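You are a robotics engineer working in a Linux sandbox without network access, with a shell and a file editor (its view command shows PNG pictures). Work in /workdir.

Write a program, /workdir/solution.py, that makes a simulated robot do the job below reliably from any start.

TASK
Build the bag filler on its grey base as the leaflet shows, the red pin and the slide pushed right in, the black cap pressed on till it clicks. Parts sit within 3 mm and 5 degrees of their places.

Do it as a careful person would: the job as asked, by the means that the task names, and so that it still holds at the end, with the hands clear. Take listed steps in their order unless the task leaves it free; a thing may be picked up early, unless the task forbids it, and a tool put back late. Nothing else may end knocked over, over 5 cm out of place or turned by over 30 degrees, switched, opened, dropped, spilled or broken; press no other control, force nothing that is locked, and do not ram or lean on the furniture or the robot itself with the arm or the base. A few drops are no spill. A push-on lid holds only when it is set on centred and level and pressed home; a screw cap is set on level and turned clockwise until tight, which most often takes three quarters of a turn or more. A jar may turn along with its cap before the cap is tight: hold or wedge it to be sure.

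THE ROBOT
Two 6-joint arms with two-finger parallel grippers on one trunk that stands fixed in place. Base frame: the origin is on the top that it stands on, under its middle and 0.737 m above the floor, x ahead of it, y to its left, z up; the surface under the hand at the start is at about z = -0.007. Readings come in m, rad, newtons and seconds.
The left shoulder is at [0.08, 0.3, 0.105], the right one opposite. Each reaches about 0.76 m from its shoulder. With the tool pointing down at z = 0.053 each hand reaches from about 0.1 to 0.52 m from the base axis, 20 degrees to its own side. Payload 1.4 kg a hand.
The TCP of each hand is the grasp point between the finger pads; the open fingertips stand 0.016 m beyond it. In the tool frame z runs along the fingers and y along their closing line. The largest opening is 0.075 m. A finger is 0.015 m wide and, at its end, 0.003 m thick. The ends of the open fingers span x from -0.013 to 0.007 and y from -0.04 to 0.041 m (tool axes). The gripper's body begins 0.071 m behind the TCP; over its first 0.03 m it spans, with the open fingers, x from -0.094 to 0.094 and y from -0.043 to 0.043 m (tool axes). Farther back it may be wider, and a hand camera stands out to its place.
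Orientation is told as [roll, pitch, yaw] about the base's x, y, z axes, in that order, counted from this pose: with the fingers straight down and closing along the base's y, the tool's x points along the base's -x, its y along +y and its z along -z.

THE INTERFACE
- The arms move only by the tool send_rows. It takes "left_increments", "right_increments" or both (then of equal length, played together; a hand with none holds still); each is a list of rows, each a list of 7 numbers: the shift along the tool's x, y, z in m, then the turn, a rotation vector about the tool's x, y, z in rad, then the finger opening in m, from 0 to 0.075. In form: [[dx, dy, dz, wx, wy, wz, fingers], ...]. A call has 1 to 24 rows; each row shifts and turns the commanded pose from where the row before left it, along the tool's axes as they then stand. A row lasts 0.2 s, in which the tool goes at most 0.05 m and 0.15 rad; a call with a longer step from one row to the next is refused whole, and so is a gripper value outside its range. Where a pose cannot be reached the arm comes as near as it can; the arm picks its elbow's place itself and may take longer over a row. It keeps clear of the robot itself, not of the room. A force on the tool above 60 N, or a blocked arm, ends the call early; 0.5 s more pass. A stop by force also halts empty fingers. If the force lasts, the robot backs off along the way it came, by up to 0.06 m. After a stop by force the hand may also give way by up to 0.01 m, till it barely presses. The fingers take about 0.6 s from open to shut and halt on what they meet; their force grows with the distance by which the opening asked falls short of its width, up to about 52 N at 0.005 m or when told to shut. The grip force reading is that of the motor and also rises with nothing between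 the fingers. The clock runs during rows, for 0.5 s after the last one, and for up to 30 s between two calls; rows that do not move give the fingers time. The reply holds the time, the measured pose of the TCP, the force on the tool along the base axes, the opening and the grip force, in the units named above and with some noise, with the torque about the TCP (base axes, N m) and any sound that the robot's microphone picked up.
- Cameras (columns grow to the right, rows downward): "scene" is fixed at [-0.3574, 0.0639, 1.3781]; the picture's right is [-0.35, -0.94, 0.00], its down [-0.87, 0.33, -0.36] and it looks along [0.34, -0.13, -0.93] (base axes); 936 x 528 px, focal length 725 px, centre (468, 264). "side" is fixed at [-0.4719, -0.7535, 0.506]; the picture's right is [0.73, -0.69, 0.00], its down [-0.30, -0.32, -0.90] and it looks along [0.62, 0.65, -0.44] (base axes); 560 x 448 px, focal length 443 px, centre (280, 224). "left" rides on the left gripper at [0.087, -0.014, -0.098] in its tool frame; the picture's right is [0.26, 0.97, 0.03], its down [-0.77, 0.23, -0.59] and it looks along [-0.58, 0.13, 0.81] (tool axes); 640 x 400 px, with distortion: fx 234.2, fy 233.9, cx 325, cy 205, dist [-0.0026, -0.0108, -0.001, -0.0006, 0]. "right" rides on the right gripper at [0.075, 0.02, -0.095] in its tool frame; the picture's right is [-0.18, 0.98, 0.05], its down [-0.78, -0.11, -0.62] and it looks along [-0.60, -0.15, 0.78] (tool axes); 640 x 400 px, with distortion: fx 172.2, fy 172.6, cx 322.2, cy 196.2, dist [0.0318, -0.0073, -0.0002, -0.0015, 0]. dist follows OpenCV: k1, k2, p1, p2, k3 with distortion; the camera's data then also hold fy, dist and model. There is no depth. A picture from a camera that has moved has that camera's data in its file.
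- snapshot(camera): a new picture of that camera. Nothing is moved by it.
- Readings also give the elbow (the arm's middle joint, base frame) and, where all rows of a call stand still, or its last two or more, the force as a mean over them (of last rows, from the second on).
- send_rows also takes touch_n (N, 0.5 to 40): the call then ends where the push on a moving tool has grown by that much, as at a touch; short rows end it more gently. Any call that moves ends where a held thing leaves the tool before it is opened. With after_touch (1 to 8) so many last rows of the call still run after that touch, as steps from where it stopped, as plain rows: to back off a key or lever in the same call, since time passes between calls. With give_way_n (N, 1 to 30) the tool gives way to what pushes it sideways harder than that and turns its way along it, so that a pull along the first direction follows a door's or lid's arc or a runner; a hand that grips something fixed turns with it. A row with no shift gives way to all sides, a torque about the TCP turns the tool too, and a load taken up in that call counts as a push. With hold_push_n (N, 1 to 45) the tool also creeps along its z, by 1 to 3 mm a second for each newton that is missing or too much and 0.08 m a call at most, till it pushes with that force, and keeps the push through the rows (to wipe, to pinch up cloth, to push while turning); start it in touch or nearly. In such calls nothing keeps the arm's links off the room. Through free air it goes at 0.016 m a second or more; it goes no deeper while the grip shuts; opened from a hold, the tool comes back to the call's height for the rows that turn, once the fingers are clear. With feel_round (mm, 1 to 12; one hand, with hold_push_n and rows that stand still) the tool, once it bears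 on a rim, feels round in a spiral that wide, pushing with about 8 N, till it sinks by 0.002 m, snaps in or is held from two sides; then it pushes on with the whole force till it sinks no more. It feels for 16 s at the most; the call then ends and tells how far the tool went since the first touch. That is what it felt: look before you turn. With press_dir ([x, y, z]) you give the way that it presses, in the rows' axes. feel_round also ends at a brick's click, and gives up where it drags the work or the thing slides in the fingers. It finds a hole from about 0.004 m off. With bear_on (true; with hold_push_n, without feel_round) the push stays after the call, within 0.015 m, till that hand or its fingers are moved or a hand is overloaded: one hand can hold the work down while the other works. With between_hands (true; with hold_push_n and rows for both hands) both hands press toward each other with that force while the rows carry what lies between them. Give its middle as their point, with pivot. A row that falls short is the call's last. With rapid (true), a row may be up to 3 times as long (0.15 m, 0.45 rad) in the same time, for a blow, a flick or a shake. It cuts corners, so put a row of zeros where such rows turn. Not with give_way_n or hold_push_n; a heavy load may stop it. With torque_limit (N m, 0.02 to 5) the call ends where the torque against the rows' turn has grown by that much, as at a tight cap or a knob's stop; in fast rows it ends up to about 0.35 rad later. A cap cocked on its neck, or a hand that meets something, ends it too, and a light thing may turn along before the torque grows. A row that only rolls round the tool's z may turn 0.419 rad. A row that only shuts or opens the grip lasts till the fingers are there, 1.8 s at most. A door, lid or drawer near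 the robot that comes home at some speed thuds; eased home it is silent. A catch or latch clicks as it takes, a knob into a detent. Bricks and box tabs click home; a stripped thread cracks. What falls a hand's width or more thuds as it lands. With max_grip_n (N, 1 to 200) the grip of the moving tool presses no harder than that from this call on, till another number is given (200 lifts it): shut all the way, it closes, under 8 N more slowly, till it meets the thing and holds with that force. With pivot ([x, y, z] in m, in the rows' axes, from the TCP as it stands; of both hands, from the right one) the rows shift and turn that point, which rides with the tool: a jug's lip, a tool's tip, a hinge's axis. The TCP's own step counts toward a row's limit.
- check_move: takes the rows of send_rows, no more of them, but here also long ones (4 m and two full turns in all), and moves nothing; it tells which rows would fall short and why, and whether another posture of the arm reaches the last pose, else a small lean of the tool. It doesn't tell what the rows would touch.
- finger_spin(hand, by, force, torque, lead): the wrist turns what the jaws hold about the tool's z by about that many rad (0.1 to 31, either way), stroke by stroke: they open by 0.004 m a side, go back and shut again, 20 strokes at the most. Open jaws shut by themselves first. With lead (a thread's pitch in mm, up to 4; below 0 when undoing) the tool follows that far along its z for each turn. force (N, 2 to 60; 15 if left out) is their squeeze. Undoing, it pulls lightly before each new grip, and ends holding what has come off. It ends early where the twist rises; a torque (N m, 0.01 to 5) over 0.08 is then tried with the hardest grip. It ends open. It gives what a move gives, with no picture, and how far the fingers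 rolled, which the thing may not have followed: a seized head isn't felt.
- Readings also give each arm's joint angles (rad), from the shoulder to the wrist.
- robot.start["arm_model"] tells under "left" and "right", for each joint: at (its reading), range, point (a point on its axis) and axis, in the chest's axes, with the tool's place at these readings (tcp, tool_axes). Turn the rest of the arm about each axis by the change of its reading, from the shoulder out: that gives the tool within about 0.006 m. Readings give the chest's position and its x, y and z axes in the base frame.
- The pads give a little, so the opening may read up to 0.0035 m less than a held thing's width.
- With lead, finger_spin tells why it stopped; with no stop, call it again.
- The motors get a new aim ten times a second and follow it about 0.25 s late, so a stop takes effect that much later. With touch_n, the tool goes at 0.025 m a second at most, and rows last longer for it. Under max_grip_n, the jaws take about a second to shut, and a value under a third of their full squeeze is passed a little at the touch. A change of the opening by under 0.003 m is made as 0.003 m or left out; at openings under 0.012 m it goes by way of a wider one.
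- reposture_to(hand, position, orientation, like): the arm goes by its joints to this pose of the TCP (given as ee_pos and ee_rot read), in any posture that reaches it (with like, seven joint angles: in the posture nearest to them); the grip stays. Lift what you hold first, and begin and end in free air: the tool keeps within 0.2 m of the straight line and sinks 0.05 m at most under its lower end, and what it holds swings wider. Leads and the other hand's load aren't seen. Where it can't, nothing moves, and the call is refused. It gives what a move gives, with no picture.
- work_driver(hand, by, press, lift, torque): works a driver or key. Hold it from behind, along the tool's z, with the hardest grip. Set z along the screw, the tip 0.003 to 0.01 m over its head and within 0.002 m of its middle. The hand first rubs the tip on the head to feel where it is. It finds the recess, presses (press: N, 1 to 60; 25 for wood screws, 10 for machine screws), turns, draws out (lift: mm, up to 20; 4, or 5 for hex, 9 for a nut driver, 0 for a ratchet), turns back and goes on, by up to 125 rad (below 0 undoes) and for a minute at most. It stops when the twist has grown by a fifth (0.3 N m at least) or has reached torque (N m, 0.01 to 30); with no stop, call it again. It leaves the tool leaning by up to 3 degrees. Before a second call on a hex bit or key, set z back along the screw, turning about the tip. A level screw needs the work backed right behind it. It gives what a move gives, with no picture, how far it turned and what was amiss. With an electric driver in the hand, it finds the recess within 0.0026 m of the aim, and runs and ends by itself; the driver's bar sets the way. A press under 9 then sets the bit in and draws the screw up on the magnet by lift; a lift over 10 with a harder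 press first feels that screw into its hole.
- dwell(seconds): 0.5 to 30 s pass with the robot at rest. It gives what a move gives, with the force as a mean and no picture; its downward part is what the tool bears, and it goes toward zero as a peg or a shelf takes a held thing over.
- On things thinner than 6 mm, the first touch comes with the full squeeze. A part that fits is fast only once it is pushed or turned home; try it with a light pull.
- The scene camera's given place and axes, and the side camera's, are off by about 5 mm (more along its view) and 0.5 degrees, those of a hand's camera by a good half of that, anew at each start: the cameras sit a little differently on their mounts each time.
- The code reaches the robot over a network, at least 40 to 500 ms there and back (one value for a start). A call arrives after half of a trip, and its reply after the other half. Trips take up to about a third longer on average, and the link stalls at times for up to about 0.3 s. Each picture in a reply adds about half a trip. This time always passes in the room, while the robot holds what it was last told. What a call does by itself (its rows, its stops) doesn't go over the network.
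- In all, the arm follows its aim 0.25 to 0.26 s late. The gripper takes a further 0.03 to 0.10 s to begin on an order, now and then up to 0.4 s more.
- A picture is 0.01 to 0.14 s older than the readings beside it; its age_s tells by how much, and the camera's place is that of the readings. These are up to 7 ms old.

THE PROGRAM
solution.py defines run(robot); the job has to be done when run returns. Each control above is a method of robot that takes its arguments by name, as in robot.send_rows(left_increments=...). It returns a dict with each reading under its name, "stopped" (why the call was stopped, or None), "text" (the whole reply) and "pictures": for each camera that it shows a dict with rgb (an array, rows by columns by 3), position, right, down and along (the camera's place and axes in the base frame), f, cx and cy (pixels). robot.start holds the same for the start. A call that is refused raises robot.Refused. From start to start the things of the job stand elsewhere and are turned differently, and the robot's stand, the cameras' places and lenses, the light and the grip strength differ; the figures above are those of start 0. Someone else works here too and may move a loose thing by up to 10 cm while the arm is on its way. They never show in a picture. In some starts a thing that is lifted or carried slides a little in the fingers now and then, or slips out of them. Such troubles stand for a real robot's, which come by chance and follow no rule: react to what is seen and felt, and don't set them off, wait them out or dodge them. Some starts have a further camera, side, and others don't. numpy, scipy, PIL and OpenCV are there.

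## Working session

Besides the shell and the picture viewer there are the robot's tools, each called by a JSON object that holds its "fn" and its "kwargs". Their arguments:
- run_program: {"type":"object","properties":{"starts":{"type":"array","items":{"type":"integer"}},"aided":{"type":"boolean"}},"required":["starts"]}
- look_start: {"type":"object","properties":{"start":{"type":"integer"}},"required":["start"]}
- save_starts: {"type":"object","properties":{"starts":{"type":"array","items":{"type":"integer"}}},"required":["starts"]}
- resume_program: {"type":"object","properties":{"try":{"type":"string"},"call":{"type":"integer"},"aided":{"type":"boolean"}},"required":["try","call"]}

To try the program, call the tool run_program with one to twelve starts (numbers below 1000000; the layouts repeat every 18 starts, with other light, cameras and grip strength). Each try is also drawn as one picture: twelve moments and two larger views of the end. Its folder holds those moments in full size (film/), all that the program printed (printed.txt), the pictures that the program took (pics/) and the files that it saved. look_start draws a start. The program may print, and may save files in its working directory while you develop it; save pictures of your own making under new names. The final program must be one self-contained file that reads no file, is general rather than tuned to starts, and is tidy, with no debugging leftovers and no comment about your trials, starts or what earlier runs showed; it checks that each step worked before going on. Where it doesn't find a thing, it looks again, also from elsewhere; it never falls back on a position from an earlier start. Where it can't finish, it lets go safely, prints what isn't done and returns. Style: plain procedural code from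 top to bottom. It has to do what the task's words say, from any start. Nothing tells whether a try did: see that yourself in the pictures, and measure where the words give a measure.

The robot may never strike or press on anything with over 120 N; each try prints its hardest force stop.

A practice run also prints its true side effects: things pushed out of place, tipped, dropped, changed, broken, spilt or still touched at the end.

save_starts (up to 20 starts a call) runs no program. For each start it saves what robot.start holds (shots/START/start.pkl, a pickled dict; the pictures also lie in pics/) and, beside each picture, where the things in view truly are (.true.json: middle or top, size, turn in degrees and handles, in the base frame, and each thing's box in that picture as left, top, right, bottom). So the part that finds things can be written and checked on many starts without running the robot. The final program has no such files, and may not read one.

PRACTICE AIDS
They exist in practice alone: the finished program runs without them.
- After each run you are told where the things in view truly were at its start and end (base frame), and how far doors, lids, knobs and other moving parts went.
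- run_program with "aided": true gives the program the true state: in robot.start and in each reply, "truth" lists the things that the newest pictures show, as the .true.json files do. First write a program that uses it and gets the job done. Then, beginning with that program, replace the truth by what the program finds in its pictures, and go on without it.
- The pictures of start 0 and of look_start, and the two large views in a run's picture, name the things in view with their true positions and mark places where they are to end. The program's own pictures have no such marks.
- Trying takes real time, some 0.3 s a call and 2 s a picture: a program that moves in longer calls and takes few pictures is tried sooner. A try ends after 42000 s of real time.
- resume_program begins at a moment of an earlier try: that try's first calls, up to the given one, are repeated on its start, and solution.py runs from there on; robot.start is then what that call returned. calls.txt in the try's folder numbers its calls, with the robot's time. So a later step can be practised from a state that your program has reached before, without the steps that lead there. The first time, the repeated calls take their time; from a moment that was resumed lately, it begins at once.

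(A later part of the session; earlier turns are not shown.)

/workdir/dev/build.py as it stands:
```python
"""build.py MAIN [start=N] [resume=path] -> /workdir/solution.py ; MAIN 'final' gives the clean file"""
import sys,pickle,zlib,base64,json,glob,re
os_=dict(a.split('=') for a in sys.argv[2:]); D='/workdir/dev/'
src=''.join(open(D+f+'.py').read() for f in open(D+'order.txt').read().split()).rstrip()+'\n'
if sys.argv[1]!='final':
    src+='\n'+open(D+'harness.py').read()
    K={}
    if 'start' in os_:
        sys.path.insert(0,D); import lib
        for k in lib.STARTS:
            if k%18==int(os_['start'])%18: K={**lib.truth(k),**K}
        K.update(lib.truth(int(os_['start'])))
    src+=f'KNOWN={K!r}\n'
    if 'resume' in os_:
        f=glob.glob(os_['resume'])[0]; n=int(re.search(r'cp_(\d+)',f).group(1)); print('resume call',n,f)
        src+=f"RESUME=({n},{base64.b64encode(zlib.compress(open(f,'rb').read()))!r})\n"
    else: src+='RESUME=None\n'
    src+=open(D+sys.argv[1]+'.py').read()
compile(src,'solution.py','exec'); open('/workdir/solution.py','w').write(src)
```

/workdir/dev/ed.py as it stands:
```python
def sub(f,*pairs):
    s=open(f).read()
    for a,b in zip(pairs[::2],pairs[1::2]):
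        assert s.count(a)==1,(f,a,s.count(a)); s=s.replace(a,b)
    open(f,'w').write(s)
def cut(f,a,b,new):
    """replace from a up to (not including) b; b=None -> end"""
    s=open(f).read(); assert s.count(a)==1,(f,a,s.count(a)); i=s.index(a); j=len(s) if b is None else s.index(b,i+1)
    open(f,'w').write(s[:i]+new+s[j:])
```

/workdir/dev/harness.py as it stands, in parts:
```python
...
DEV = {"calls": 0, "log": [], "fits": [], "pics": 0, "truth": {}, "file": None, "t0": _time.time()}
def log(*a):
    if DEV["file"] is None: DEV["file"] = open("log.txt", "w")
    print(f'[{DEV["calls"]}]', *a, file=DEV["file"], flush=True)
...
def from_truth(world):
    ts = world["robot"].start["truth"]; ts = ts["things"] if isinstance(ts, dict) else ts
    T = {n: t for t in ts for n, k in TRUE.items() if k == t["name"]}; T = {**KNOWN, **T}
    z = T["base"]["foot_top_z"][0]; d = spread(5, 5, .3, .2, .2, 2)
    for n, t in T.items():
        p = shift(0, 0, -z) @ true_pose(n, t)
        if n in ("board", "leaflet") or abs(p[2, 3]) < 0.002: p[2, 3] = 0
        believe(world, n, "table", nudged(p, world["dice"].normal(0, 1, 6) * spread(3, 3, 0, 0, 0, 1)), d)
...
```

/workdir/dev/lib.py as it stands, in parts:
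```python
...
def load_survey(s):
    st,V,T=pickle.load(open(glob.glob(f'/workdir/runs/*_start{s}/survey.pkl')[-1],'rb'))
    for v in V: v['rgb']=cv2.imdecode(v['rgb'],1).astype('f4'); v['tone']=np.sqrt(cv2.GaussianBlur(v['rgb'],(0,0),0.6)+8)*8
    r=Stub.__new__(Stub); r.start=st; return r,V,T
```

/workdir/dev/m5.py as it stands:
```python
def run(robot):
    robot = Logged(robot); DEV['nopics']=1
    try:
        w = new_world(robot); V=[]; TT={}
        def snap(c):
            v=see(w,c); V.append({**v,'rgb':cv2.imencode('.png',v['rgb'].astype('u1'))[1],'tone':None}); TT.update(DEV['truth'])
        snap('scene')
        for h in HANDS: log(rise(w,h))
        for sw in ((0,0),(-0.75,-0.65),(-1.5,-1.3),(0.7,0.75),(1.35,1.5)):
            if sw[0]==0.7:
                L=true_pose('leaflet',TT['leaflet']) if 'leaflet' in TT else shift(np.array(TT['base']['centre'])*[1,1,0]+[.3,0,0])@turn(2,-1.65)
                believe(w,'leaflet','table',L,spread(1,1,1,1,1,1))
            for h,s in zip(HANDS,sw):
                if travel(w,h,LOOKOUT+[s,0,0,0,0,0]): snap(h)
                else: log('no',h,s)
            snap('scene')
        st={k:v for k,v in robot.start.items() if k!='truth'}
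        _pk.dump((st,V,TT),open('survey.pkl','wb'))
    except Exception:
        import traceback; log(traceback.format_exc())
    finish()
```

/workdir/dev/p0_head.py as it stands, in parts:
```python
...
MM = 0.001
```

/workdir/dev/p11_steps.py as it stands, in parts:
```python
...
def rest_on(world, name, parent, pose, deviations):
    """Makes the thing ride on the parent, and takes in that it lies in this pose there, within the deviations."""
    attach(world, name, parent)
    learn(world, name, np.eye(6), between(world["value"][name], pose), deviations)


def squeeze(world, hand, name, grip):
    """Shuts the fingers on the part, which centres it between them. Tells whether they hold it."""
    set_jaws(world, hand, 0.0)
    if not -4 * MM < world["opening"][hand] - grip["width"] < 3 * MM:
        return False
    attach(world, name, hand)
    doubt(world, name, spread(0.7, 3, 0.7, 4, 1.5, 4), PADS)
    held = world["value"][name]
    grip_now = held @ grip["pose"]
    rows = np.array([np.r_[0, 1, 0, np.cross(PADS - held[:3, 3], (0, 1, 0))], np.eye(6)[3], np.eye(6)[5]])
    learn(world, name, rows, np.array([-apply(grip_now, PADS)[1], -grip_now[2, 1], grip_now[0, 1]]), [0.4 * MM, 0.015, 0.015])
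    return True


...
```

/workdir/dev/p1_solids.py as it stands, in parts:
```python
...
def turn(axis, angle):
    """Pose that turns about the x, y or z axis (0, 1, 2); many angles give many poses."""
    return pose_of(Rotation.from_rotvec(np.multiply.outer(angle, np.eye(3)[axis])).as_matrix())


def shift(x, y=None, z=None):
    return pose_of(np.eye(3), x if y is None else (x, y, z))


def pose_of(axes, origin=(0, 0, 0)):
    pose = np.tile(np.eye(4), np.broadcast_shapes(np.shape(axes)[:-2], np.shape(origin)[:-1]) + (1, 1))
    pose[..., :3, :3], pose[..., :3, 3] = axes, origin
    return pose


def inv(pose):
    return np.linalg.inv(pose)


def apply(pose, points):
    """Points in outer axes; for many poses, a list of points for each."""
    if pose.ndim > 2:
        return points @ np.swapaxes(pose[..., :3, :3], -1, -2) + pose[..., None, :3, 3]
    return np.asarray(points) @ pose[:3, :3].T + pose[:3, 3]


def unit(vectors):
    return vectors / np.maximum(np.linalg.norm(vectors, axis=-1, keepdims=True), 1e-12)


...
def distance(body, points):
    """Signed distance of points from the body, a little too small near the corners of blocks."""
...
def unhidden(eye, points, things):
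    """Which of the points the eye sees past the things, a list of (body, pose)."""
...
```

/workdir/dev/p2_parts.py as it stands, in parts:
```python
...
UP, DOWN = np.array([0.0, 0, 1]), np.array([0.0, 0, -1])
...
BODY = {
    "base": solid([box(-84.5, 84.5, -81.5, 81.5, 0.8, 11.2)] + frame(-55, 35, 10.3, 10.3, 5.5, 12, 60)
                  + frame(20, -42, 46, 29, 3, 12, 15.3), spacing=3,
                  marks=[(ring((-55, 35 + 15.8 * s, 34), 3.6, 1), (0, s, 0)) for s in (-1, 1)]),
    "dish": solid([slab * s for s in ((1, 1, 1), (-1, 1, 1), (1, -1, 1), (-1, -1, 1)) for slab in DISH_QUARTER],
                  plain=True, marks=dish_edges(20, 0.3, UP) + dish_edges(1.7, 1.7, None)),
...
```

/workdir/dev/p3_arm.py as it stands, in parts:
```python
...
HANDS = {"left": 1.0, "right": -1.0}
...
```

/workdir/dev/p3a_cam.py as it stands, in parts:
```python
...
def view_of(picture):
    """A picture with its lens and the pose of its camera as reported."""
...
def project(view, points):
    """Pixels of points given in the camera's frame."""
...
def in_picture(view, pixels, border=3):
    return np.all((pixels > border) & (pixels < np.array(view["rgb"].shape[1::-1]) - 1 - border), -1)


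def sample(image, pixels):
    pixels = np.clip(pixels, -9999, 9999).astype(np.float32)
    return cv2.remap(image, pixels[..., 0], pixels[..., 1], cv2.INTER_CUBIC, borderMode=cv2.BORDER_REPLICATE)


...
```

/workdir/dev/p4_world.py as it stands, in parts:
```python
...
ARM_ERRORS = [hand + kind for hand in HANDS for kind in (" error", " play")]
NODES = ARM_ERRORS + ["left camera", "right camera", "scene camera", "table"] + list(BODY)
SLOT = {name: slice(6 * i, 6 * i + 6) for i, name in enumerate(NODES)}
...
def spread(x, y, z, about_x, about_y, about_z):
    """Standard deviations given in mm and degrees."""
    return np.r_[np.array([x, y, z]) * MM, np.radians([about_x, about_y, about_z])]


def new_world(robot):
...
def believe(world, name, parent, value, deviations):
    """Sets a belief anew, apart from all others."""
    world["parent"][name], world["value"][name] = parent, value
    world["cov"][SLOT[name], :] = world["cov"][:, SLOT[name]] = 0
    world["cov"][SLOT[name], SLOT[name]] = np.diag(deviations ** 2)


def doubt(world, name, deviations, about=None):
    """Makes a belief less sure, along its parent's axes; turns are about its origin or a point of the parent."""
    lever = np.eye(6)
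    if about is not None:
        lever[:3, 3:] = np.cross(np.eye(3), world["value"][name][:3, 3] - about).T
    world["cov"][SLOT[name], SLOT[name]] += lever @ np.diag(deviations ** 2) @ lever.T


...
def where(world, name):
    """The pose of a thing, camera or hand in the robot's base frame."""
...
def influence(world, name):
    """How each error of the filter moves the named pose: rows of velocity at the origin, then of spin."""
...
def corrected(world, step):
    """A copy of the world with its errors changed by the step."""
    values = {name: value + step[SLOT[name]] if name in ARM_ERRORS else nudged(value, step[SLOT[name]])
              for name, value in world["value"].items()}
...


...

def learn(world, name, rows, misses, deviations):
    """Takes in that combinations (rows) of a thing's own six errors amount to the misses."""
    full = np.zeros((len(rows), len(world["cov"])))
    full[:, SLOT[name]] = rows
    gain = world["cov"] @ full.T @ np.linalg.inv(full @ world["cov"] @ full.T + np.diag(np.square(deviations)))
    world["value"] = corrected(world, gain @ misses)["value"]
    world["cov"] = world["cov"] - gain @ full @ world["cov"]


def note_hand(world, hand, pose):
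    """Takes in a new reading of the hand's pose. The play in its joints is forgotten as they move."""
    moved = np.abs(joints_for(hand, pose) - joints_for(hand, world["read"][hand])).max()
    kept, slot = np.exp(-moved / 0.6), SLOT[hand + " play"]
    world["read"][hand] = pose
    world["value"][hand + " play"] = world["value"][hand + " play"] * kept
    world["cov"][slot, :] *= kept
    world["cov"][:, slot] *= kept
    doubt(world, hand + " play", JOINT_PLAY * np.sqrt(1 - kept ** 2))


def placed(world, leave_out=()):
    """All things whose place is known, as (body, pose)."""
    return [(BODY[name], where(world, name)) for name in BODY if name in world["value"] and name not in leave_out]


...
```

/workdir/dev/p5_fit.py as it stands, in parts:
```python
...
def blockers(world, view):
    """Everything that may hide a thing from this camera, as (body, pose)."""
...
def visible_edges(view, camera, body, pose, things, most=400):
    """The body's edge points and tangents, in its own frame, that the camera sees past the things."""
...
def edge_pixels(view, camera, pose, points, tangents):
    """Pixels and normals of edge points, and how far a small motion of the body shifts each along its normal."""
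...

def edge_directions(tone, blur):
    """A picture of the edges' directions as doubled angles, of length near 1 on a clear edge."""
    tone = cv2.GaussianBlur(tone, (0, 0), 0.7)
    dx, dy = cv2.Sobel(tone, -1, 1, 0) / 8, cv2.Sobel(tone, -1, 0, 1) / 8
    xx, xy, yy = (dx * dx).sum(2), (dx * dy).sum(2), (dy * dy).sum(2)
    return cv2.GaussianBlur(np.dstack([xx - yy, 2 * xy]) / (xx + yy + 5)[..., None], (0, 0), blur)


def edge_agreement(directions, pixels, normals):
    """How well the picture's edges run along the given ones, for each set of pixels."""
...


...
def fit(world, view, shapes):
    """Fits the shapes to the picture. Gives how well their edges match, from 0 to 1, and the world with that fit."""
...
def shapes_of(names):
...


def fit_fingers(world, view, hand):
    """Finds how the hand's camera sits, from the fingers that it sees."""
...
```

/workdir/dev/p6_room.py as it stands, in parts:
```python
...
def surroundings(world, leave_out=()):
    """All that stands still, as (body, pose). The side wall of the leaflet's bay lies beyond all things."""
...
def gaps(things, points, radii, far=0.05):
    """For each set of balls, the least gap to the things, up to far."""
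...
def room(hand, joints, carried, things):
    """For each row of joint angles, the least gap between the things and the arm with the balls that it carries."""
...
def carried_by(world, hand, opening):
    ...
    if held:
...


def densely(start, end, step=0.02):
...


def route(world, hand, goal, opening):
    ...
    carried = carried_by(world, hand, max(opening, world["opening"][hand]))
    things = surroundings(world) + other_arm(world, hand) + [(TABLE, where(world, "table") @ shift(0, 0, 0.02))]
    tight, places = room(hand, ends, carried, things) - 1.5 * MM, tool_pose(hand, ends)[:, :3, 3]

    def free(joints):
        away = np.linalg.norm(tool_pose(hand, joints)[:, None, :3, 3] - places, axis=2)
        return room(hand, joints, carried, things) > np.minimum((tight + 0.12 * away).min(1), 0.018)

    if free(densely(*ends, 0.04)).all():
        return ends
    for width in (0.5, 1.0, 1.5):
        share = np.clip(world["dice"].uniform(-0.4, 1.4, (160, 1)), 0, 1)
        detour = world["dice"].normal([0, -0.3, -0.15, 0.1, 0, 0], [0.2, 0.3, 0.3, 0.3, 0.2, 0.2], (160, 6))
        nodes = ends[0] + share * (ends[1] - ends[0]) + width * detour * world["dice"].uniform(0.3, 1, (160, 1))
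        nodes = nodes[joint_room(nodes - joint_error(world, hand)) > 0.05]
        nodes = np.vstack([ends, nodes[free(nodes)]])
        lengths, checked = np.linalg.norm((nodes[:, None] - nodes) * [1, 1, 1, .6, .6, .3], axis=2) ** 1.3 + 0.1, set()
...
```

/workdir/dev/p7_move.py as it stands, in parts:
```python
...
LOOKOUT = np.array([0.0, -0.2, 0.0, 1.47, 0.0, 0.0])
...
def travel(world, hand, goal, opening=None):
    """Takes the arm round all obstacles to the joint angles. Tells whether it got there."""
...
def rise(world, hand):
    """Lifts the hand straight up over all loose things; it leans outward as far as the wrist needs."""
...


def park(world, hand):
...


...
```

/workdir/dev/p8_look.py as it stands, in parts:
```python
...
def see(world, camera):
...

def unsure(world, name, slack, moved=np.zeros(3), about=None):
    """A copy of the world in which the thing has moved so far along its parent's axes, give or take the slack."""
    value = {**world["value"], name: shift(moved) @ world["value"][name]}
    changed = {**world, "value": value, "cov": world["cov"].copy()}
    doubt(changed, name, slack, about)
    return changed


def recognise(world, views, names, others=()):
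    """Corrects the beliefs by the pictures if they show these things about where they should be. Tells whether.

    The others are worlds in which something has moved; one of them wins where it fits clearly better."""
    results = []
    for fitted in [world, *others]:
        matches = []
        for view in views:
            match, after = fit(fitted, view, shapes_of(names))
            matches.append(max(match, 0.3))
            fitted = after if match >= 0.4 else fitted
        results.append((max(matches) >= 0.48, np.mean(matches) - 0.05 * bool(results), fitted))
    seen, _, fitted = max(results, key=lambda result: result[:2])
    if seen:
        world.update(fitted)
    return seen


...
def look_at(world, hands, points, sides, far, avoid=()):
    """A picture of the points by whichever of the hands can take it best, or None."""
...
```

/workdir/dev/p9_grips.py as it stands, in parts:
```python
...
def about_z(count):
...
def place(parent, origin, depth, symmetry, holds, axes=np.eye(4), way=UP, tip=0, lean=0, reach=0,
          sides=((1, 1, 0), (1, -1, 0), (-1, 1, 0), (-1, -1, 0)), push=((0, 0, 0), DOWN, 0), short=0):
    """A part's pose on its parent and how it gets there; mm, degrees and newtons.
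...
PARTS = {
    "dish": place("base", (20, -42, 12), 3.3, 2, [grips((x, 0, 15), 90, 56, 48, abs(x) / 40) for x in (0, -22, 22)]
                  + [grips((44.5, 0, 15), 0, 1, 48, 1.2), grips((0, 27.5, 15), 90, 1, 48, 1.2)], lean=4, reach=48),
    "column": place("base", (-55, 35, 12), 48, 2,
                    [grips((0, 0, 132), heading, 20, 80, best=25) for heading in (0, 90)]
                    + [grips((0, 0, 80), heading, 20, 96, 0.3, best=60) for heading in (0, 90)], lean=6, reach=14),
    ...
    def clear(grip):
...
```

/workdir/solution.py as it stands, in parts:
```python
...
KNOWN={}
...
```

View /workdir/v/a.png

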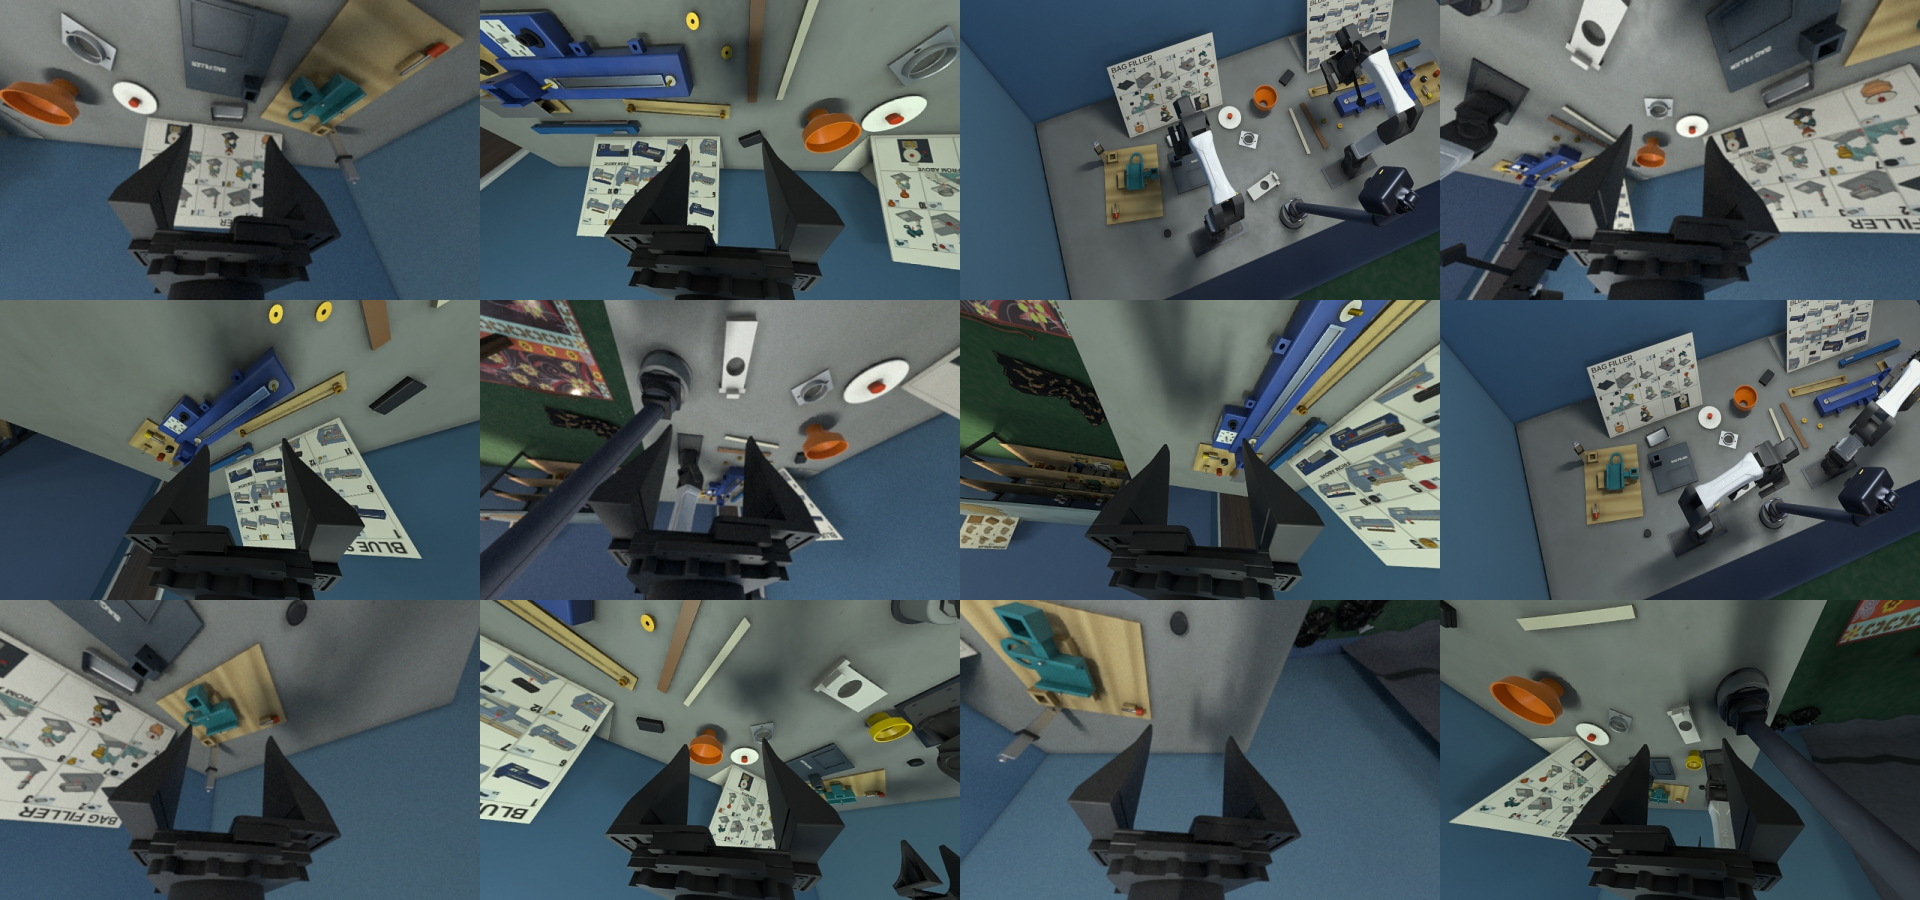

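```bash
cd /workdir/dev
python3 - <<'E'
from ed import *
sub('p6_room.py','''    if free(densely(*ends, 0.04)).all():''','''    if tight[1] < -4 * MM:
        return None
    if free(densely(*ends, 0.04)).all():''')
cut('p4_world.py','def learn(','def note_hand','''def learn(world, rows, misses, deviations):
    """Takes in that combinations (rows) of the filter's errors amount to the misses."""
    gain = world["cov"] @ rows.T @ np.linalg.inv(rows @ world["cov"] @ rows.T + np.diag(np.square(deviations)))
    world["value"] = corrected(world, gain @ misses)["value"]
    world["cov"] = world["cov"] - gain @ rows @ world["cov"]


def errors_of(name):
    """The rows that pick out a thing's own six errors."""
    return np.eye(6 * len(NODES))[SLOT[name]]


''')
sub('p4_world.py','''def placed(''','''def at_readings(world, read):
    """A copy of the world, with the hands at these readings."""
    other = {**world, **{key: world[key].copy() for key in ("value", "parent", "cov", "read")}}
    for hand in HANDS:
        note_hand(other, hand, read[hand])
    return other


def forget(world, name):
    del world["value"][name], world["parent"][name]


def placed(''')
sub('p11_steps.py','learn(world, name, np.eye(6), between','learn(world, errors_of(name), between','learn(world, name, rows, np','learn(world, rows @ errors_of(name), np')
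sub('p8_look.py','''    value = {**world["value"], name: shift(moved) @ world["value"][name]}
    changed = {**world, "value": value, "cov": world["cov"].copy()}
''','''    changed = at_readings(world, world["read"])
    changed["value"][name] = shift(moved) @ world["value"][name]
''','fit(fitted, view, shapes_of(names))','fit(at_readings(fitted, view["read"]), view, shapes_of(names))','world.update(fitted)','world.update(at_readings(fitted, world["read"]))')
E
cat > p10_find.py <<'E'
# ---------------------------------------------------------------- finding things anywhere on the table
# A colour is a range of three logarithms, taken against the table: brightness, red over green and blue over green.

GREY = [(-0.15, 0.12), (-0.12, 0.25)]
PATCHES = {
    "leaflet": ((0, -34, 132), 110, [(0.05, 9)] + GREY),
    "hopper": ((0, 0, 60), 35, [(-0.9, 9), (0.45, 9), (-9, -0.3)]),
    "lid": ((0, 0, 8), 42, [(0.3, 9)] + GREY),
    "board": ((0, 0, 8), 100, [(-0.7, 9), (0.1, 0.4), (-0.8, -0.2)]),
    "base": ((0, 0, 11), 70, [(-1.3, -0.1), (-0.3, 0), (0.1, 0.45)]),
    "spout": ((0, 0, 40), 22, [(-0.9, 9), (-0.05, 0.45), (-9, -0.7)]),
    "slide": ((0, 5, 15), 35, [(0.25, 9)] + GREY),
    "head": ((70, 0, 35), 35, [(-2, 9), (-9, -0.45), (-0.2, 0.4)]),
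    "pin": ((0, 0, 7.5), 7, [(-0.9, 9), (0.6, 9), (-0.4, 0.6)]),
    "cap": ((0, 0, 8), 11, [(-9, -0.55)] + GREY),
    "dish": ((0, 0, 10), 28, [(-9, 9)] + GREY),
    "cover": ((0, 0, 8), 28, [(-9, 9)] + GREY),
    "column": ((0, 0, 104), 13, [(-9, -0.45)] + GREY),
}
CELL = 0.005
TOP = np.stack(np.meshgrid(np.arange(-27, 135) * CELL, np.arange(-141, 177) * CELL, 0, indexing="ij"), -1)[:, :, 0]


def prepared(world, view):
    """The view with its camera's pose, what may block it, its colours and its edges."""
    then = {**world, "read": view["read"]}
    view = {**view, "eye": where(then, view["camera"]), "things": blockers(then, view)}
    table = apply(where(world, "table"), TOP[27:125:4, 60:225:4].reshape(-1, 3))
    pixels = project(view, apply(inv(view["eye"]), table))
    seen = in_picture(view, pixels) & unhidden(view["eye"][:3, 3], table, view["things"])
    if seen.sum() < 30:
        return None
    logs = np.log(view["tone"] / np.median(sample(view["tone"], pixels[None, seen])[0], 0)) * 2
    colours = np.dstack([logs.max(2), logs[..., 0] - logs[..., 1], logs[..., 2] - logs[..., 1]])
    return {**view, "colours": colours, "directions": edge_directions(view["tone"], 0.4)}


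def clarity(view, points):
    """The pixels of the points, and how clearly the view shows them, from 0 to 1."""
    eye = view["eye"][:3, 3]
    pixels = project(view, apply(inv(view["eye"]), points))
    seen = in_picture(view, pixels)
    seen[seen] = unhidden(eye, points[seen], view["things"])
    return pixels, seen * np.minimum(view["f"][0] * 2 * MM / np.linalg.norm(points - eye, axis=1), 1) ** 2


def likeness(view, name, pixels):
    """How much the pixels have the colour of the thing's patch, from 0 to 1."""
    colours, (low, high) = sample(view["colours"], pixels), np.array(PATCHES[name][2]).T
    return np.exp(-(((colours - np.clip(colours, low, high)) / [0.17, 0.09, 0.09]) ** 2).sum(-1))


def symmetry(name):
    return 4 if name == "column" else len(PARTS[name]["turns"]) if name in PARTS else 1


def rest_poses(name):
    """The ways in which the thing can lie on a level top, the upright one first."""
    body = BODY[name]
    if name not in PARTS:
        return [np.eye(4)]
    inside = np.random.default_rng(0).uniform(body["corners"].min(0), body["corners"].max(0), (20000, 3))
    middle = inside[distance(body, inside) < 0].mean(0)
    downs = [DOWN]
    faces = ConvexHull(body["corners"]).equations
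    heights = -faces @ np.r_[middle, 1]
    for down, height in sorted(zip(faces[:, :3], heights), key=lambda face: face[1]):
        rocked = unit(down + 0.06 * unit(np.cross(down, np.random.default_rng(0).normal(size=(40, 3)))))
        steady_there = (((body["corners"] - middle) @ rocked.T).max(0) > height - 0.1 * MM).all()
        if steady_there and (apply(about_z(symmetry(name)), np.array(downs)) @ down).max() < 0.97:
            downs.append(down)
    poses = [pose_of(Rotation.align_vectors([DOWN], [down])[0].as_matrix()) for down in downs]
    return [shift(0, 0, -apply(pose, body["corners"])[:, 2].min()) @ pose for pose in poses]


def likely_spots(world, name, views, height):
    """Points at this height over the table where the views show the thing's colour and some edges, the best first."""
    points = apply(where(world, "table"), TOP.reshape(-1, 3) + UP * height)
    coarse, size, sums = points.reshape(TOP.shape)[1::3, 1::3], PATCHES[name][1] * MM / CELL, 0
    for view in views:
        pixels = project(view, apply(inv(view["eye"]), points)).reshape(TOP.shape[:2] + (2,))
        weights = clarity(view, coarse.reshape(-1, 3))[1].reshape(coarse.shape[:2]).repeat(3, 0).repeat(3, 1)
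        weights = weights / (1 if view["camera"] != "scene camera" else 3)
        edges = np.linalg.norm(sample(view["directions"], pixels), axis=2) ** 3
        sums = sums + np.dstack([likeness(view, name, pixels) * weights, edges * weights, weights])
    inner, outer = (cv2.GaussianBlur(sums, (0, 0), share * size) for share in (0.5, 1.3))
    inner, outer = (blurred[..., :2] / (blurred[..., 2:] + 0.1) for blurred in (inner, outer))
    steel = PATCHES[name][2][0] == (-9, 9)
    heat = inner[..., 0] * inner[..., 1] if steel else (inner[..., 0] - 0.6 * outer[..., 0]) * np.tanh(outer[..., 1] / 0.06)
    heat = (heat * (heat == cv2.dilate(heat, np.ones((int(size) * 2 + 1,) * 2)))).ravel()
    peaks = np.argsort(-heat)[:min(60, (heat > 0.04).sum())]
    free = gaps(surroundings(world, ["board", "base"])[:-1], points[peaks, None], 0.0) > 5 * MM
    return [(heat[i], points[i]) for i in peaks[free][:8]]


def best_views(views, point, radius):
    """The clearest view of the scene camera and the clearest of the hands' for a thing there, each with its weight."""
    around = point + radius * np.array([(0, 0, 0), (1, 0, 0), (-1, 0, 0), (0, 1, 0), (0, -1, 0), (0.6, 0.6, 0), (-0.6, -0.6, 0)])
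    rated = sorted([(clarity(view, around)[1].mean(), view) for view in views], key=lambda pair: -pair[0])
    scene, hands = ([pair for pair in rated if (pair[1]["camera"] == "scene camera") == kind] for kind in (True, False))
    return [pair for pair in scene[:1] + hands[:2] if pair[0] > max(0.1, 0.4 * rated[0][0])]


def rough_poses(world, name, rated, rest, spot):
    """Poses near the spot in which the thing's edges run most like those in the views; with their scores and slack."""
    body, (patch, radius, _) = BODY[name], PATCHES[name]
    step = np.clip(body["radius"] / 12, 2.5 * MM, 0.012)
    across = np.arange(-int((0.5 * radius * MM + 0.012) / step), (0.5 * radius * MM + 0.012) / step) * step
    moves = np.stack(np.meshgrid(across, across, 0), -1).reshape(-1, 3)
    alike = symmetry(name) if abs(rest[2, 2]) > 0.99 else 1
    headings = np.arange(-2, -1.1, 0.05) if name == "leaflet" else np.arange(0, 6.28 / alike, 0.3 if alike > 4 else 0.1)
    poses = shift(spot) @ turn(2, headings) @ shift(-apply(rest, np.array(patch) * MM)) @ rest
    scores, weights = np.zeros((2, len(poses), len(moves)))
    for weight, view in rated:
        middles = project(view, apply(inv(view["eye"]), spot + moves))
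        blur = 0.55 * np.linalg.norm(middles[[1, len(across)]] - middles[0], axis=1).mean()
        directions = cv2.GaussianBlur(view["directions"], (0, 0), blur) * np.hypot(1, blur / 1.6)
        for i, pose in enumerate(poses):
            edges = visible_edges(view, view["eye"], body, pose, [(body, pose)] + view["things"], 120)
            if len(edges[0]) > 11:
                pixels, normals, _ = edge_pixels(view, view["eye"], pose, *edges)
                scores[i] += weight * edge_agreement(directions, pixels + (middles - middles[len(moves) // 2])[:, None], normals)
            weights[i] += weight
    best = (scores / weights).max(1)
    tops = np.flatnonzero((best >= np.roll(best, 1)) & (best >= np.roll(best, -1)) & (best > 0.8 * best.max()))
    return [(best[i], shift(moves[scores[i].argmax()]) @ poses[i], step) for i in tops[np.argsort(-best[tops])][:4]]


def try_pose(world, name, rated, pose, slack):
    """Fits the thing to the views from this pose. Gives how well it agrees with them, and the world with that fit."""
    trial, body = at_readings(world, rated[0][1]["read"]), BODY[name]
    tilt = {"head": 7, "pin": 3, "column": 1}.get(name, 0.3) + 4 * (abs(pose[2, 2]) < 0.99)
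    believe(trial, name, "table", inv(where(world, "table")) @ pose, spread(300, 300, 0.5 * tilt, 0, 0, 0))
    doubt(trial, name, spread(0, 0, 0, tilt, tilt, 3), apply(trial["value"][name], body["middle"]))
    relative = influence(trial, name) - influence(trial, rated[0][1]["camera"])
    learn(trial, (relative[:3] + np.cross(relative[3:].T, apply(pose, body["middle"])).T)[:2], np.zeros(2), [slack] * 2)
    if not recognise(trial, [view for _, view in rated], [name]):
        return 0.0, world
    total, weights, pose = 0.15 * 0.3, 0.3, where(trial, name)
    for weight, view in rated:
        edges = visible_edges(view, view["eye"], body, pose, [(body, pose)] + view["things"])
        if len(edges[0]) > 11:
            pixels, normals, _ = edge_pixels(view, view["eye"], pose, *edges)
            moves = np.stack(np.meshgrid(*[np.arange(-4, 5)] * 2), -1).reshape(-1, 1, 2)
            total, weights = total + weight * edge_agreement(view["directions"], pixels + moves, normals).max(), weights + weight
    return total / weights, at_readings(trial, world["read"])


def top_under(world, point):
    """The height of the board or the base over the table if the point is above one of them, else 0."""
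    for name, height in (("base", 12 * MM), ("board", 8 * MM)):
        if name in world["value"] and distance(BODY[name], apply(inv(where(world, name)), [point]) * [1, 1, 0] + 4 * MM * UP) < 0:
            return height
    return 0.0


def find(world, name, views, enough=0.42):
    """Searches the views for a thing whose place is not known. Tells whether it is found."""
    views = [view for view in (prepared(world, view) for view in views) if view]
    patch, places, best = np.array(PATCHES[name][0]) * MM, [], (enough, None)
    for order, rest in enumerate(rest_poses(name)):
        spots = likely_spots(world, name, views, apply(rest, patch)[2] + 3 * MM)
        places += [(heat / (1 + bool(order) + 0.1 * order), rest, spot + UP * (top_under(world, spot) - 3 * MM)) for heat, spot in spots]
    if name == "pin" and "board" in world["value"]:
        cradled = where(world, "board") @ shift(-0.0705, -0.126, 0.024) @ turn(0, -np.pi / 2)
        if any(np.linalg.norm(spot - cradled[:3, 3]) < 0.05 for _, _, spot in places):
            places.append((np.inf, cradled, apply(cradled, patch)))
    for heat, rest, spot in sorted(places, key=lambda place: -place[0])[:14]:
        rated = best_views(views, spot, 0.7 * BODY[name]["radius"])
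        guesses = [] if not rated else rough_poses(world, name, rated, rest, spot) if heat < np.inf else [(1, rest, 3 * MM)]
        for score, pose, slack in guesses:
            if score > 0.5 * best[0]:
                best = max(best, try_pose(world, name, rated, pose, 0.5 * slack + 2 * MM), key=lambda result: result[0])
        if best[0] > SURE:
            break
    world.update(best[1] or {})
    return best[1] is not None


SURE = 0.62
E
echo "p0_head p1_solids p2_parts p3_arm p3a_cam p4_world p5_fit p6_room p7_move p8_look p9_grips p10_find p11_steps" > order.txt
cat > t_find.py <<'E'
import lib
from lib import *
def err(w,n,T):
    t=T.get(n)
    if not t: return '?'
    p=where(w,n); d=(apply(p,BODY[n]['middle'])-t['centre'])*1e3; k=360/symmetry(n); ax=p[:3,0]
    return f"d{d.round().astype(int)} yaw{((np.degrees(np.arctan2(ax[1],ax[0]))-t['yaw']+k/2)%k-k/2 if k>20 else 0):.0f} tilt{np.degrees(np.arccos(np.clip(p[2,2],-1,1))):.0f}/{t['tilt']}"
TR=[]; _t=lib.try_pose; _r=lib.rough_poses
def tp(w,n,r,p,s):
    q,f=_t(w,n,r,p,s); TR.append(f'{q:.2f}'+('*' if q and n in CUR and np.linalg.norm(apply(where(f,n),BODY[n]['middle'])-CUR[n]['centre'])<.035 else '')); return q,f
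def rp(*a):
    g=_r(*a); TR.append('|'+''.join(v['camera'][0] for _,v in a[2])+(f'{g[0][0]:.2f}:' if g else '')); return g
lib.try_pose=tp; lib.rough_poses=rp
if __name__=='__main__':
  if 'all' in sys.argv: lib.SURE=2; sys.argv.remove('all')
  for s in map(int,sys.argv[1:]):
    r,V,T=load_survey(s); CUR=T; w=new_world(r)
    for h in HANDS: fit_fingers(w,{**view_of(r.start['pictures'][h]),'camera':h+' camera'},h)
    def go(n,views,**k):
        TR.clear(); t=time.time(); ok=find(w,n,views,**k); print(s,n,f'{time.time()-t:.0f}s',err(w,n,T) if ok else 'MISSING',' '.join(TR)[:170])
    for n in list(PATCHES)[:7]: go(n,[v for v in V if v['camera'][0]=='s'],enough=.5)
    for v in V:
        if v['camera'][0]!='s': print(int(recognise(w,[v],[n for n in ('base','lid','hopper','spout','slide') if n in w['value']])),end='')
    print([np.degrees(w['value'][h+' error']).round(1) for h in HANDS])
    for n in PATCHES:
        if n not in w['value']: go(n,V)
E
cat > t.py <<'E'
from lib import *
for n in PARTS: print(n,[tuple((-p[2,:3]).round(2).tolist()) for p in rest_poses(n)])
E
python3 t.py; python3 t_find.py 0 10
```

```text
dish [(-0.0, -0.0, -1.0), (0.0, -0.0, 1.0), (-0.0, -1.0, -0.0), (1.0, -0.0, -0.0)]
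column [(-0.0, -0.0, -1.0), (1.0, -0.0, -0.05), (0.0, -0.0, 1.0)]
pin [(-0.0, -0.0, -1.0), (-0.5, 0.87, -0.0), (0.0, -0.0, 1.0)]
head [(-0.0, -0.0, -1.0), (-0.0, 0.25, -0.97), (-0.0, -0.25, 0.97), (-0.0, 0.24, 0.97), (1.0, -0.0, -0.0), (0.95, -0.0, -0.3), (-0.0, 1.0, -0.0), (-0.48, 0.88, -0.0), (-0.74, -0.67, 0.0), (-1.0, -0.0, -0.0)]
cap [(-0.0, -0.0, -1.0), (0.0, -0.0, 1.0), (0.92, 0.38, 0.0)]
spout [(-0.0, -0.0, -1.0), (0.0, -0.0, 1.0), (0.9, 0.33, -0.3), (0.94, 0.34, -0.0)]
slide [(-0.0, -0.0, -1.0), (-0.0, 0.19, 0.98), (1.0, 0.04, -0.0), (-1.0, 0.04, -0.0), (0.81, 0.03, 0.59), (-0.81, 0.03, 0.59), (-0.0, -1.0, -0.0), (-0.0, 1.0, -0.0)]
cover [(-0.0, -0.0, -1.0), (0.0, -0.0, 1.0), (-0.0, 0.94, 0.35), (0.14, 0.79, 0.6), (0.8, -0.0, 0.6), (-0.14, 0.79, 0.6), (-0.0, 1.0, -0.0), (1.0, -0.0, -0.0)]
hopper [(-0.0, -0.0, -1.0), (0.0, -0.0, 1.0), (0.9, -0.0, -0.43)]
lid [(-0.0, -0.0, -1.0), (0.0, -0.0, 1.0), (-0.34, -0.25, 0.9), (-0.68, -0.74, 0.0)]
0 leaflet 2s MISSING |s0.49: 0.00 |s0.24: |s0.43: 0.00 0.00 0.00 |s0.52: 0.00 0.00 |s0.95: 0.44 |s0.64: 0.38 |s0.29: 0.00 0.00 |s0.18:
0 hopper 2s d[-2  9  1] yaw0 tilt0/0 |s0.77: 0.59* |s0.43: 0.00 |s0.71: 0.46* 0.40 0.37 0.00 |s0.21: |s0.19: |s0.32: 0.00 0.00 |s0.36: 0.00 |s0.38: 0.00 0.00 0.00 0.00 |s0.48: 0.00
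0 lid 1s d[0 5 1] yaw0 tilt0/0 |s0.26: 0.00 |s0.36: 0.00 |s0.20: |s0.17: |s0.17: |s0.11: |s0.17: |s0.97: 0.73*
0 board 2s MISSING |s0.63: 0.43* |s0.27: 0.00 0.00 |s0.31: 0.00 0.00 0.00
0 base 3s MISSING |s0.63: 0.42* 0.38* |s0.48: 0.00 0.00 0.00 |s0.18: |s0.25: 0.00 |s0.16: |s0.09: |s0.26: 0.00 |s0.29: 0.00
0 spout 1s d[-3  5  1] yaw0 tilt0/0 |s0.87: 0.66*
0 slide 3s MISSING |s0.25: |s0.24: |s0.19: |s0.22: |s0.24: |s0.19: |s0.18: |s0.18: |s0.26: 0.00 0.00 |s0.27: 0.25 |s0.20: |s0.24: |s0.19: |s0.24:
011111010[array([ 0.1, -0.8, -0.3, -0.4,  1.8,  2. ]), array([-0.8,  0.1, -0.1, -0.5,  0.9,  0.5])]
0 leaflet 4s d[ 6 -4 -4] yaw-2 tilt0/0 |sr0.28: 0.00 0.00 |sl0.41: 0.00 |srl0.24: 0.00 0.00 |sll0.32: 0.00 |slr0.65: 0.61* |s0.17: |srr0.20: |sll0.45: 0.00
0 board 3s MISSING |sll0.48: 0.41* |srr0.48: 0.00 0.00 0.00
0 base 6s d[ 7 -2 -2] yaw-1 tilt0/0 |srl0.65: 0.55* |sll0.31: 0.00 0.00 0.00 0.00 |srr0.35: 0.00 0.00 |srr0.30: 0.00 |sll0.22: |l0.04: |s0.24:
0 slide 7s d[ 6 -2 -3] yaw-1 tilt0/0 |srr0.28: 0.00 0.00 0.00 |srr0.26: 0.00 0.00 0.00 |srl0.25: 0.21 0.16 |s0.18: |srr0.28: 0.00 |srl0.48: 0.71* 0.39*
0 head 12s d[10  2  0] yaw-1 tilt1/0 |sll0.66: 0.55* |sll0.40: 0.29* 0.56* |sll0.24: |sll0.25: |sll0.17: |sll0.21: |sll0.10: |sll0.21: |sll0.25: |sll0.23: |slr0.16: |slr0.37: 0.00 0.00 |s0.29: 0.00 |slr0.17:
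0 pin 2s d[ 106 -540    0] yaw0 tilt175/90 |srr0.27: 0.30* |srr0.34: 0.63
0 cap 3s d[ 11   2 -10] yaw0 tilt0/0 |srr0.27: 0.35 |ll0.31: 0.41 |sll0.25: 0.00 |srr0.40: 0.00 |sll0.78: 0.75*
0 dish 3s d[ 2 12 -2] yaw2 tilt1/0 |sr0.63: 0.54 |srr0.55: 0.00 |ll0.68: 0.62*
0 cover 15s d[ 8 -3 -2] yaw1 tilt0/0 |srr0.24: 0.00 0.00 |sr0.26: 0.00 0.00 |srr0.35: 0.00 0.00 0.00 0.00 |sll0.54: 0.60* 0.46* |sll0.60: 0.60* 0.43* 0.46* |ll0.32: 0.28 |srr0.24: |s0.37: 0.00 0.42 0.40 0.00
0 column 7s d[ 8  2 -1] yaw-2 tilt0/0 |s0.16: |ll |s0.06: |srr0.28: 0.00 0.18 0.30 |s0.02: |srr0.20: |srr0.29: 0.44* 0.23* |lr0.09: |srr0.21: |sll0.40: 0.00 |srr0.17: |ll0.22: |srr0.21: |srr0.17:
10 leaflet 2s MISSING |s0.50: 0.00 0.00 0.00 |s0.36: 0.00 0.00 0.00 |s0.60: 0.25 0.00 |s0.25: |s0.37: 0.29 |s0.32: 0.00 0.00 |s0.34: 0.00 0.00
10 hopper 1s d[ 6  5 -1] yaw0 tilt0/0 |s0.96: 0.67*
10 lid 1s d[ 5  6 -1] yaw0 tilt0/0 |s0.36: 0.00 |s0.26: 0.00 |s0.25: 0.21 |s0.37: 0.33 |s0.23: |s0.98: 0.73*
10 board 1s MISSING |s0.52: 0.44* |s0.28: 0.00 0.00
10 base 2s MISSING |s0.53: 0.43* |s0.23: |s0.23: |s0.17: |s0.22: |s0.22: |s0.14: |s0.25:
10 spout 1s d[ 3  8 -1] yaw0 tilt0/0 |s0.98: 0.72*
10 slide 5s MISSING |s0.27: 0.00 0.00 0.21 |s0.35: 0.29 0.28 0.00 |s0.43: 0.30 0.33 |s0.30: 0.00 0.20 0.00 |s0.22: |s0.43: 0.00 0.00 |s0.23: |s0.36: 0.23 0.00 |s0.26: 0.00 0.00 |s0.35: 0.29 
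1110100101[array([-0.3,  0.1,  0. ,  2.6,  0.4,  4.6]), array([-0.2,  0.3,  0.2,  3.9, -1.6, -1.7])]
10 leaflet 1s ? |srr0.53: 0.62
10 board 1s MISSING |srr0.25: 0.00
10 base 6s d[-9 -1 -1] yaw-1 tilt0/0 |sll0.70: 0.48* |s0.23: |s0.23: |srr0.17: |s0.10: |srr0.32: 0.00 0.00 0.00 |srr0.27: 0.00 0.00 |slr0.27: 0.00 0.00
10 slide 7s d[-11   3  -2] yaw-0 tilt0/0 |sll0.23: 0.00 0.21 0.00 |sll0.24: 0.00 0.00 0.00 0.00 |sll0.29: 0.00 0.00 0.26 |slr0.56: 0.46* 0.70*
10 head 25s MISSING |srr0.31: 0.00 0.00 0.00 0.00 |srr0.35: 0.28 0.29 0.23 0.00 |srr0.32: 0.00 0.00 0.00 0.25 |srl0.21: |srr0.23: 0.20 |srr0.27: 0.26 0.29 0.18 0.00 |srr0.34: 0.30 0.30 0.00 
10 pin 3s MISSING |srr0.10: |sll0.17: |sr0.23: 0.25 |srr0.11: |sll0.22: 0.30 |sll0.22: 0.30 |srr0.13: |slr0.06: |sll0.24: 0.28 0.30 0.27 |sll0.07: |sll0.16: |sll0.27: 0.33 |sll0.10: |sr0.1
10 cap 7s d[ 393 -305    7] yaw0 tilt98/0 |srr0.21: 0.00 |sl0.33: 0.42 |srr0.26: 0.32 |srr0.25: 0.00 |sll0.30: 0.32 |sll0.42: 0.40 |srr0.19: |srr0.34: 0.28 |srr0.24: 0.00 |srr0.34: 0.28 0.28 0.30 0.00 |sll0.30: 0
10 dish 4s d[-9 -1 -2] yaw-0 tilt0/0 |sll0.47: 0.48 0.50 |sll0.39: 0.35 0.36 0.00 |sll0.76: 0.74*
10 cover 4s d[-9 -3 -2] yaw1 tilt0/0 |sll0.32: 0.30 0.27 0.00 0.27 |sll0.71: 0.64*
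10 column 9s MISSING |sr0.07: |s0.22: 0.29 0.32 0.35 |srr0.24: 0.18 0.00 |sll0.14: |sl0.01: |sll0.30: 0.26 0.27 |s0.15: |s0.29: 0.00 0.00 |srr0.34: 0.32 0.00 |sll0.30: 0.00 0.29 0.25 0.25 |sl
```

```bash
cd /workdir/dev; cat > t.py <<'E'
from lib import *
r,V,T=load_survey(0); w=new_world(r)
views=[prepared(w,v) for v in V if v['camera'][0]=='s']
v=views[3]; im=v['rgb'][...,::-1].astype('u1').copy()
for n,c in (('lid',(0,0,255)),('cap',(0,255,0)),('leaflet',(255,0,255))):
    for k,(h,p) in enumerate(likely_spots(w,n,views,PATCHES[n][0][2]*MM)):
        u=project(v,apply(inv(v['eye']),p)).astype(int); cv2.circle(im,tuple(u.tolist()),4,c,-1); cv2.putText(im,f'{h:.2f}',tuple((u+[5,0]).tolist()),0,.45,c,1)
P=apply(where(w,'table'),TOP.reshape(-1,3)); px,c=clarity(v,P); m=v['rgb'][...,::-1].astype('u1').copy()
q=px[(c==0)&in_picture(v,px)].round().astype(int); m[q[:,1],q[:,0]]=(0,0,255)
cv2.imwrite('../v/a.png',np.hstack([im,m]))
E
python3 t.py
```

```text
(no output)
```

View /workdir/v/a.png

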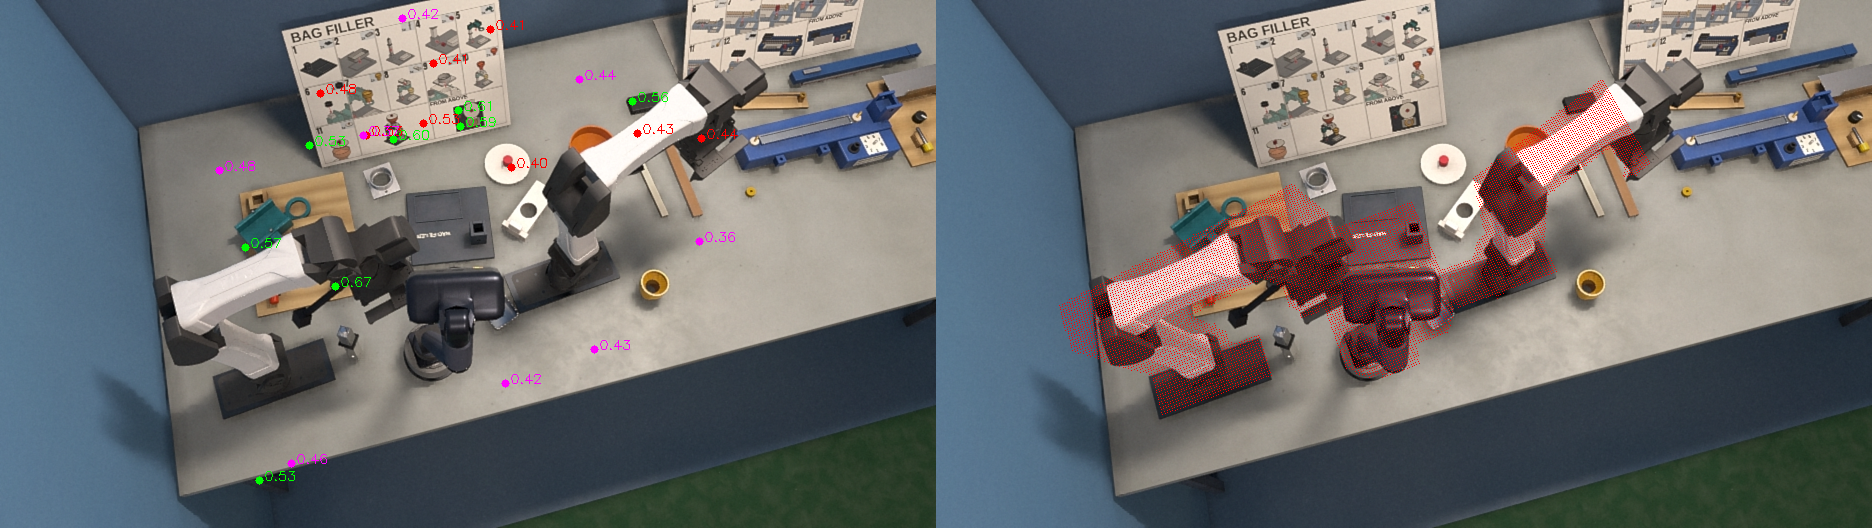

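```bash
cd /workdir/dev; python3 - <<'E'
from ed import *
sub('m5.py','''        _pk.dump((st,V,TT),open('survey.pkl','wb'))
''','''        _pk.dump((st,V,TT),open('survey.pkl','wb'))
        KNOWN.update(TT); from_truth(w); DEV['nopics']=0
        if TT['column']['tilt']>45: forget(w,'column')
        for h in HANDS: fit_fingers(w,{**view_of(robot.start['pictures'][h]),'camera':h+' camera'},h)
        for v in RAW:
            if v['camera'][0]!='s': recognise(w,[v],['base'])
        park(w,'right')
        if 'column' in w['value']:
          for up in (0.6,1.2):
            C=where(w,'column'); sides=[C[:3,:3]@[x,y,up] for x in (-1,1) for y in (-1,1)]
            v=look_at(w,['left'],apply(C,[(0,0,.022),(0,0,.06)]),sides,0.15)
            if v: recognise(w,[v],['column'],[unsure(w,'column',spread(8,8,1,1,1,5))])
''','v=see(w,c); V','v=see(w,c); RAW.append(v); V','V=[];','V=[]; RAW=[];',
'if travel(w,h,LOOKOUT+[s,0,0,0,0,0])','if room(h,np.array([LOOKOUT+[s,0,0,0,0,0]]),carried_by(w,h,.075),surroundings(w))[0]>.025 and travel(w,h,LOOKOUT+[s,0,0,0,0,0])')
E
python3 build.py m5
```

```text
(no output)
```

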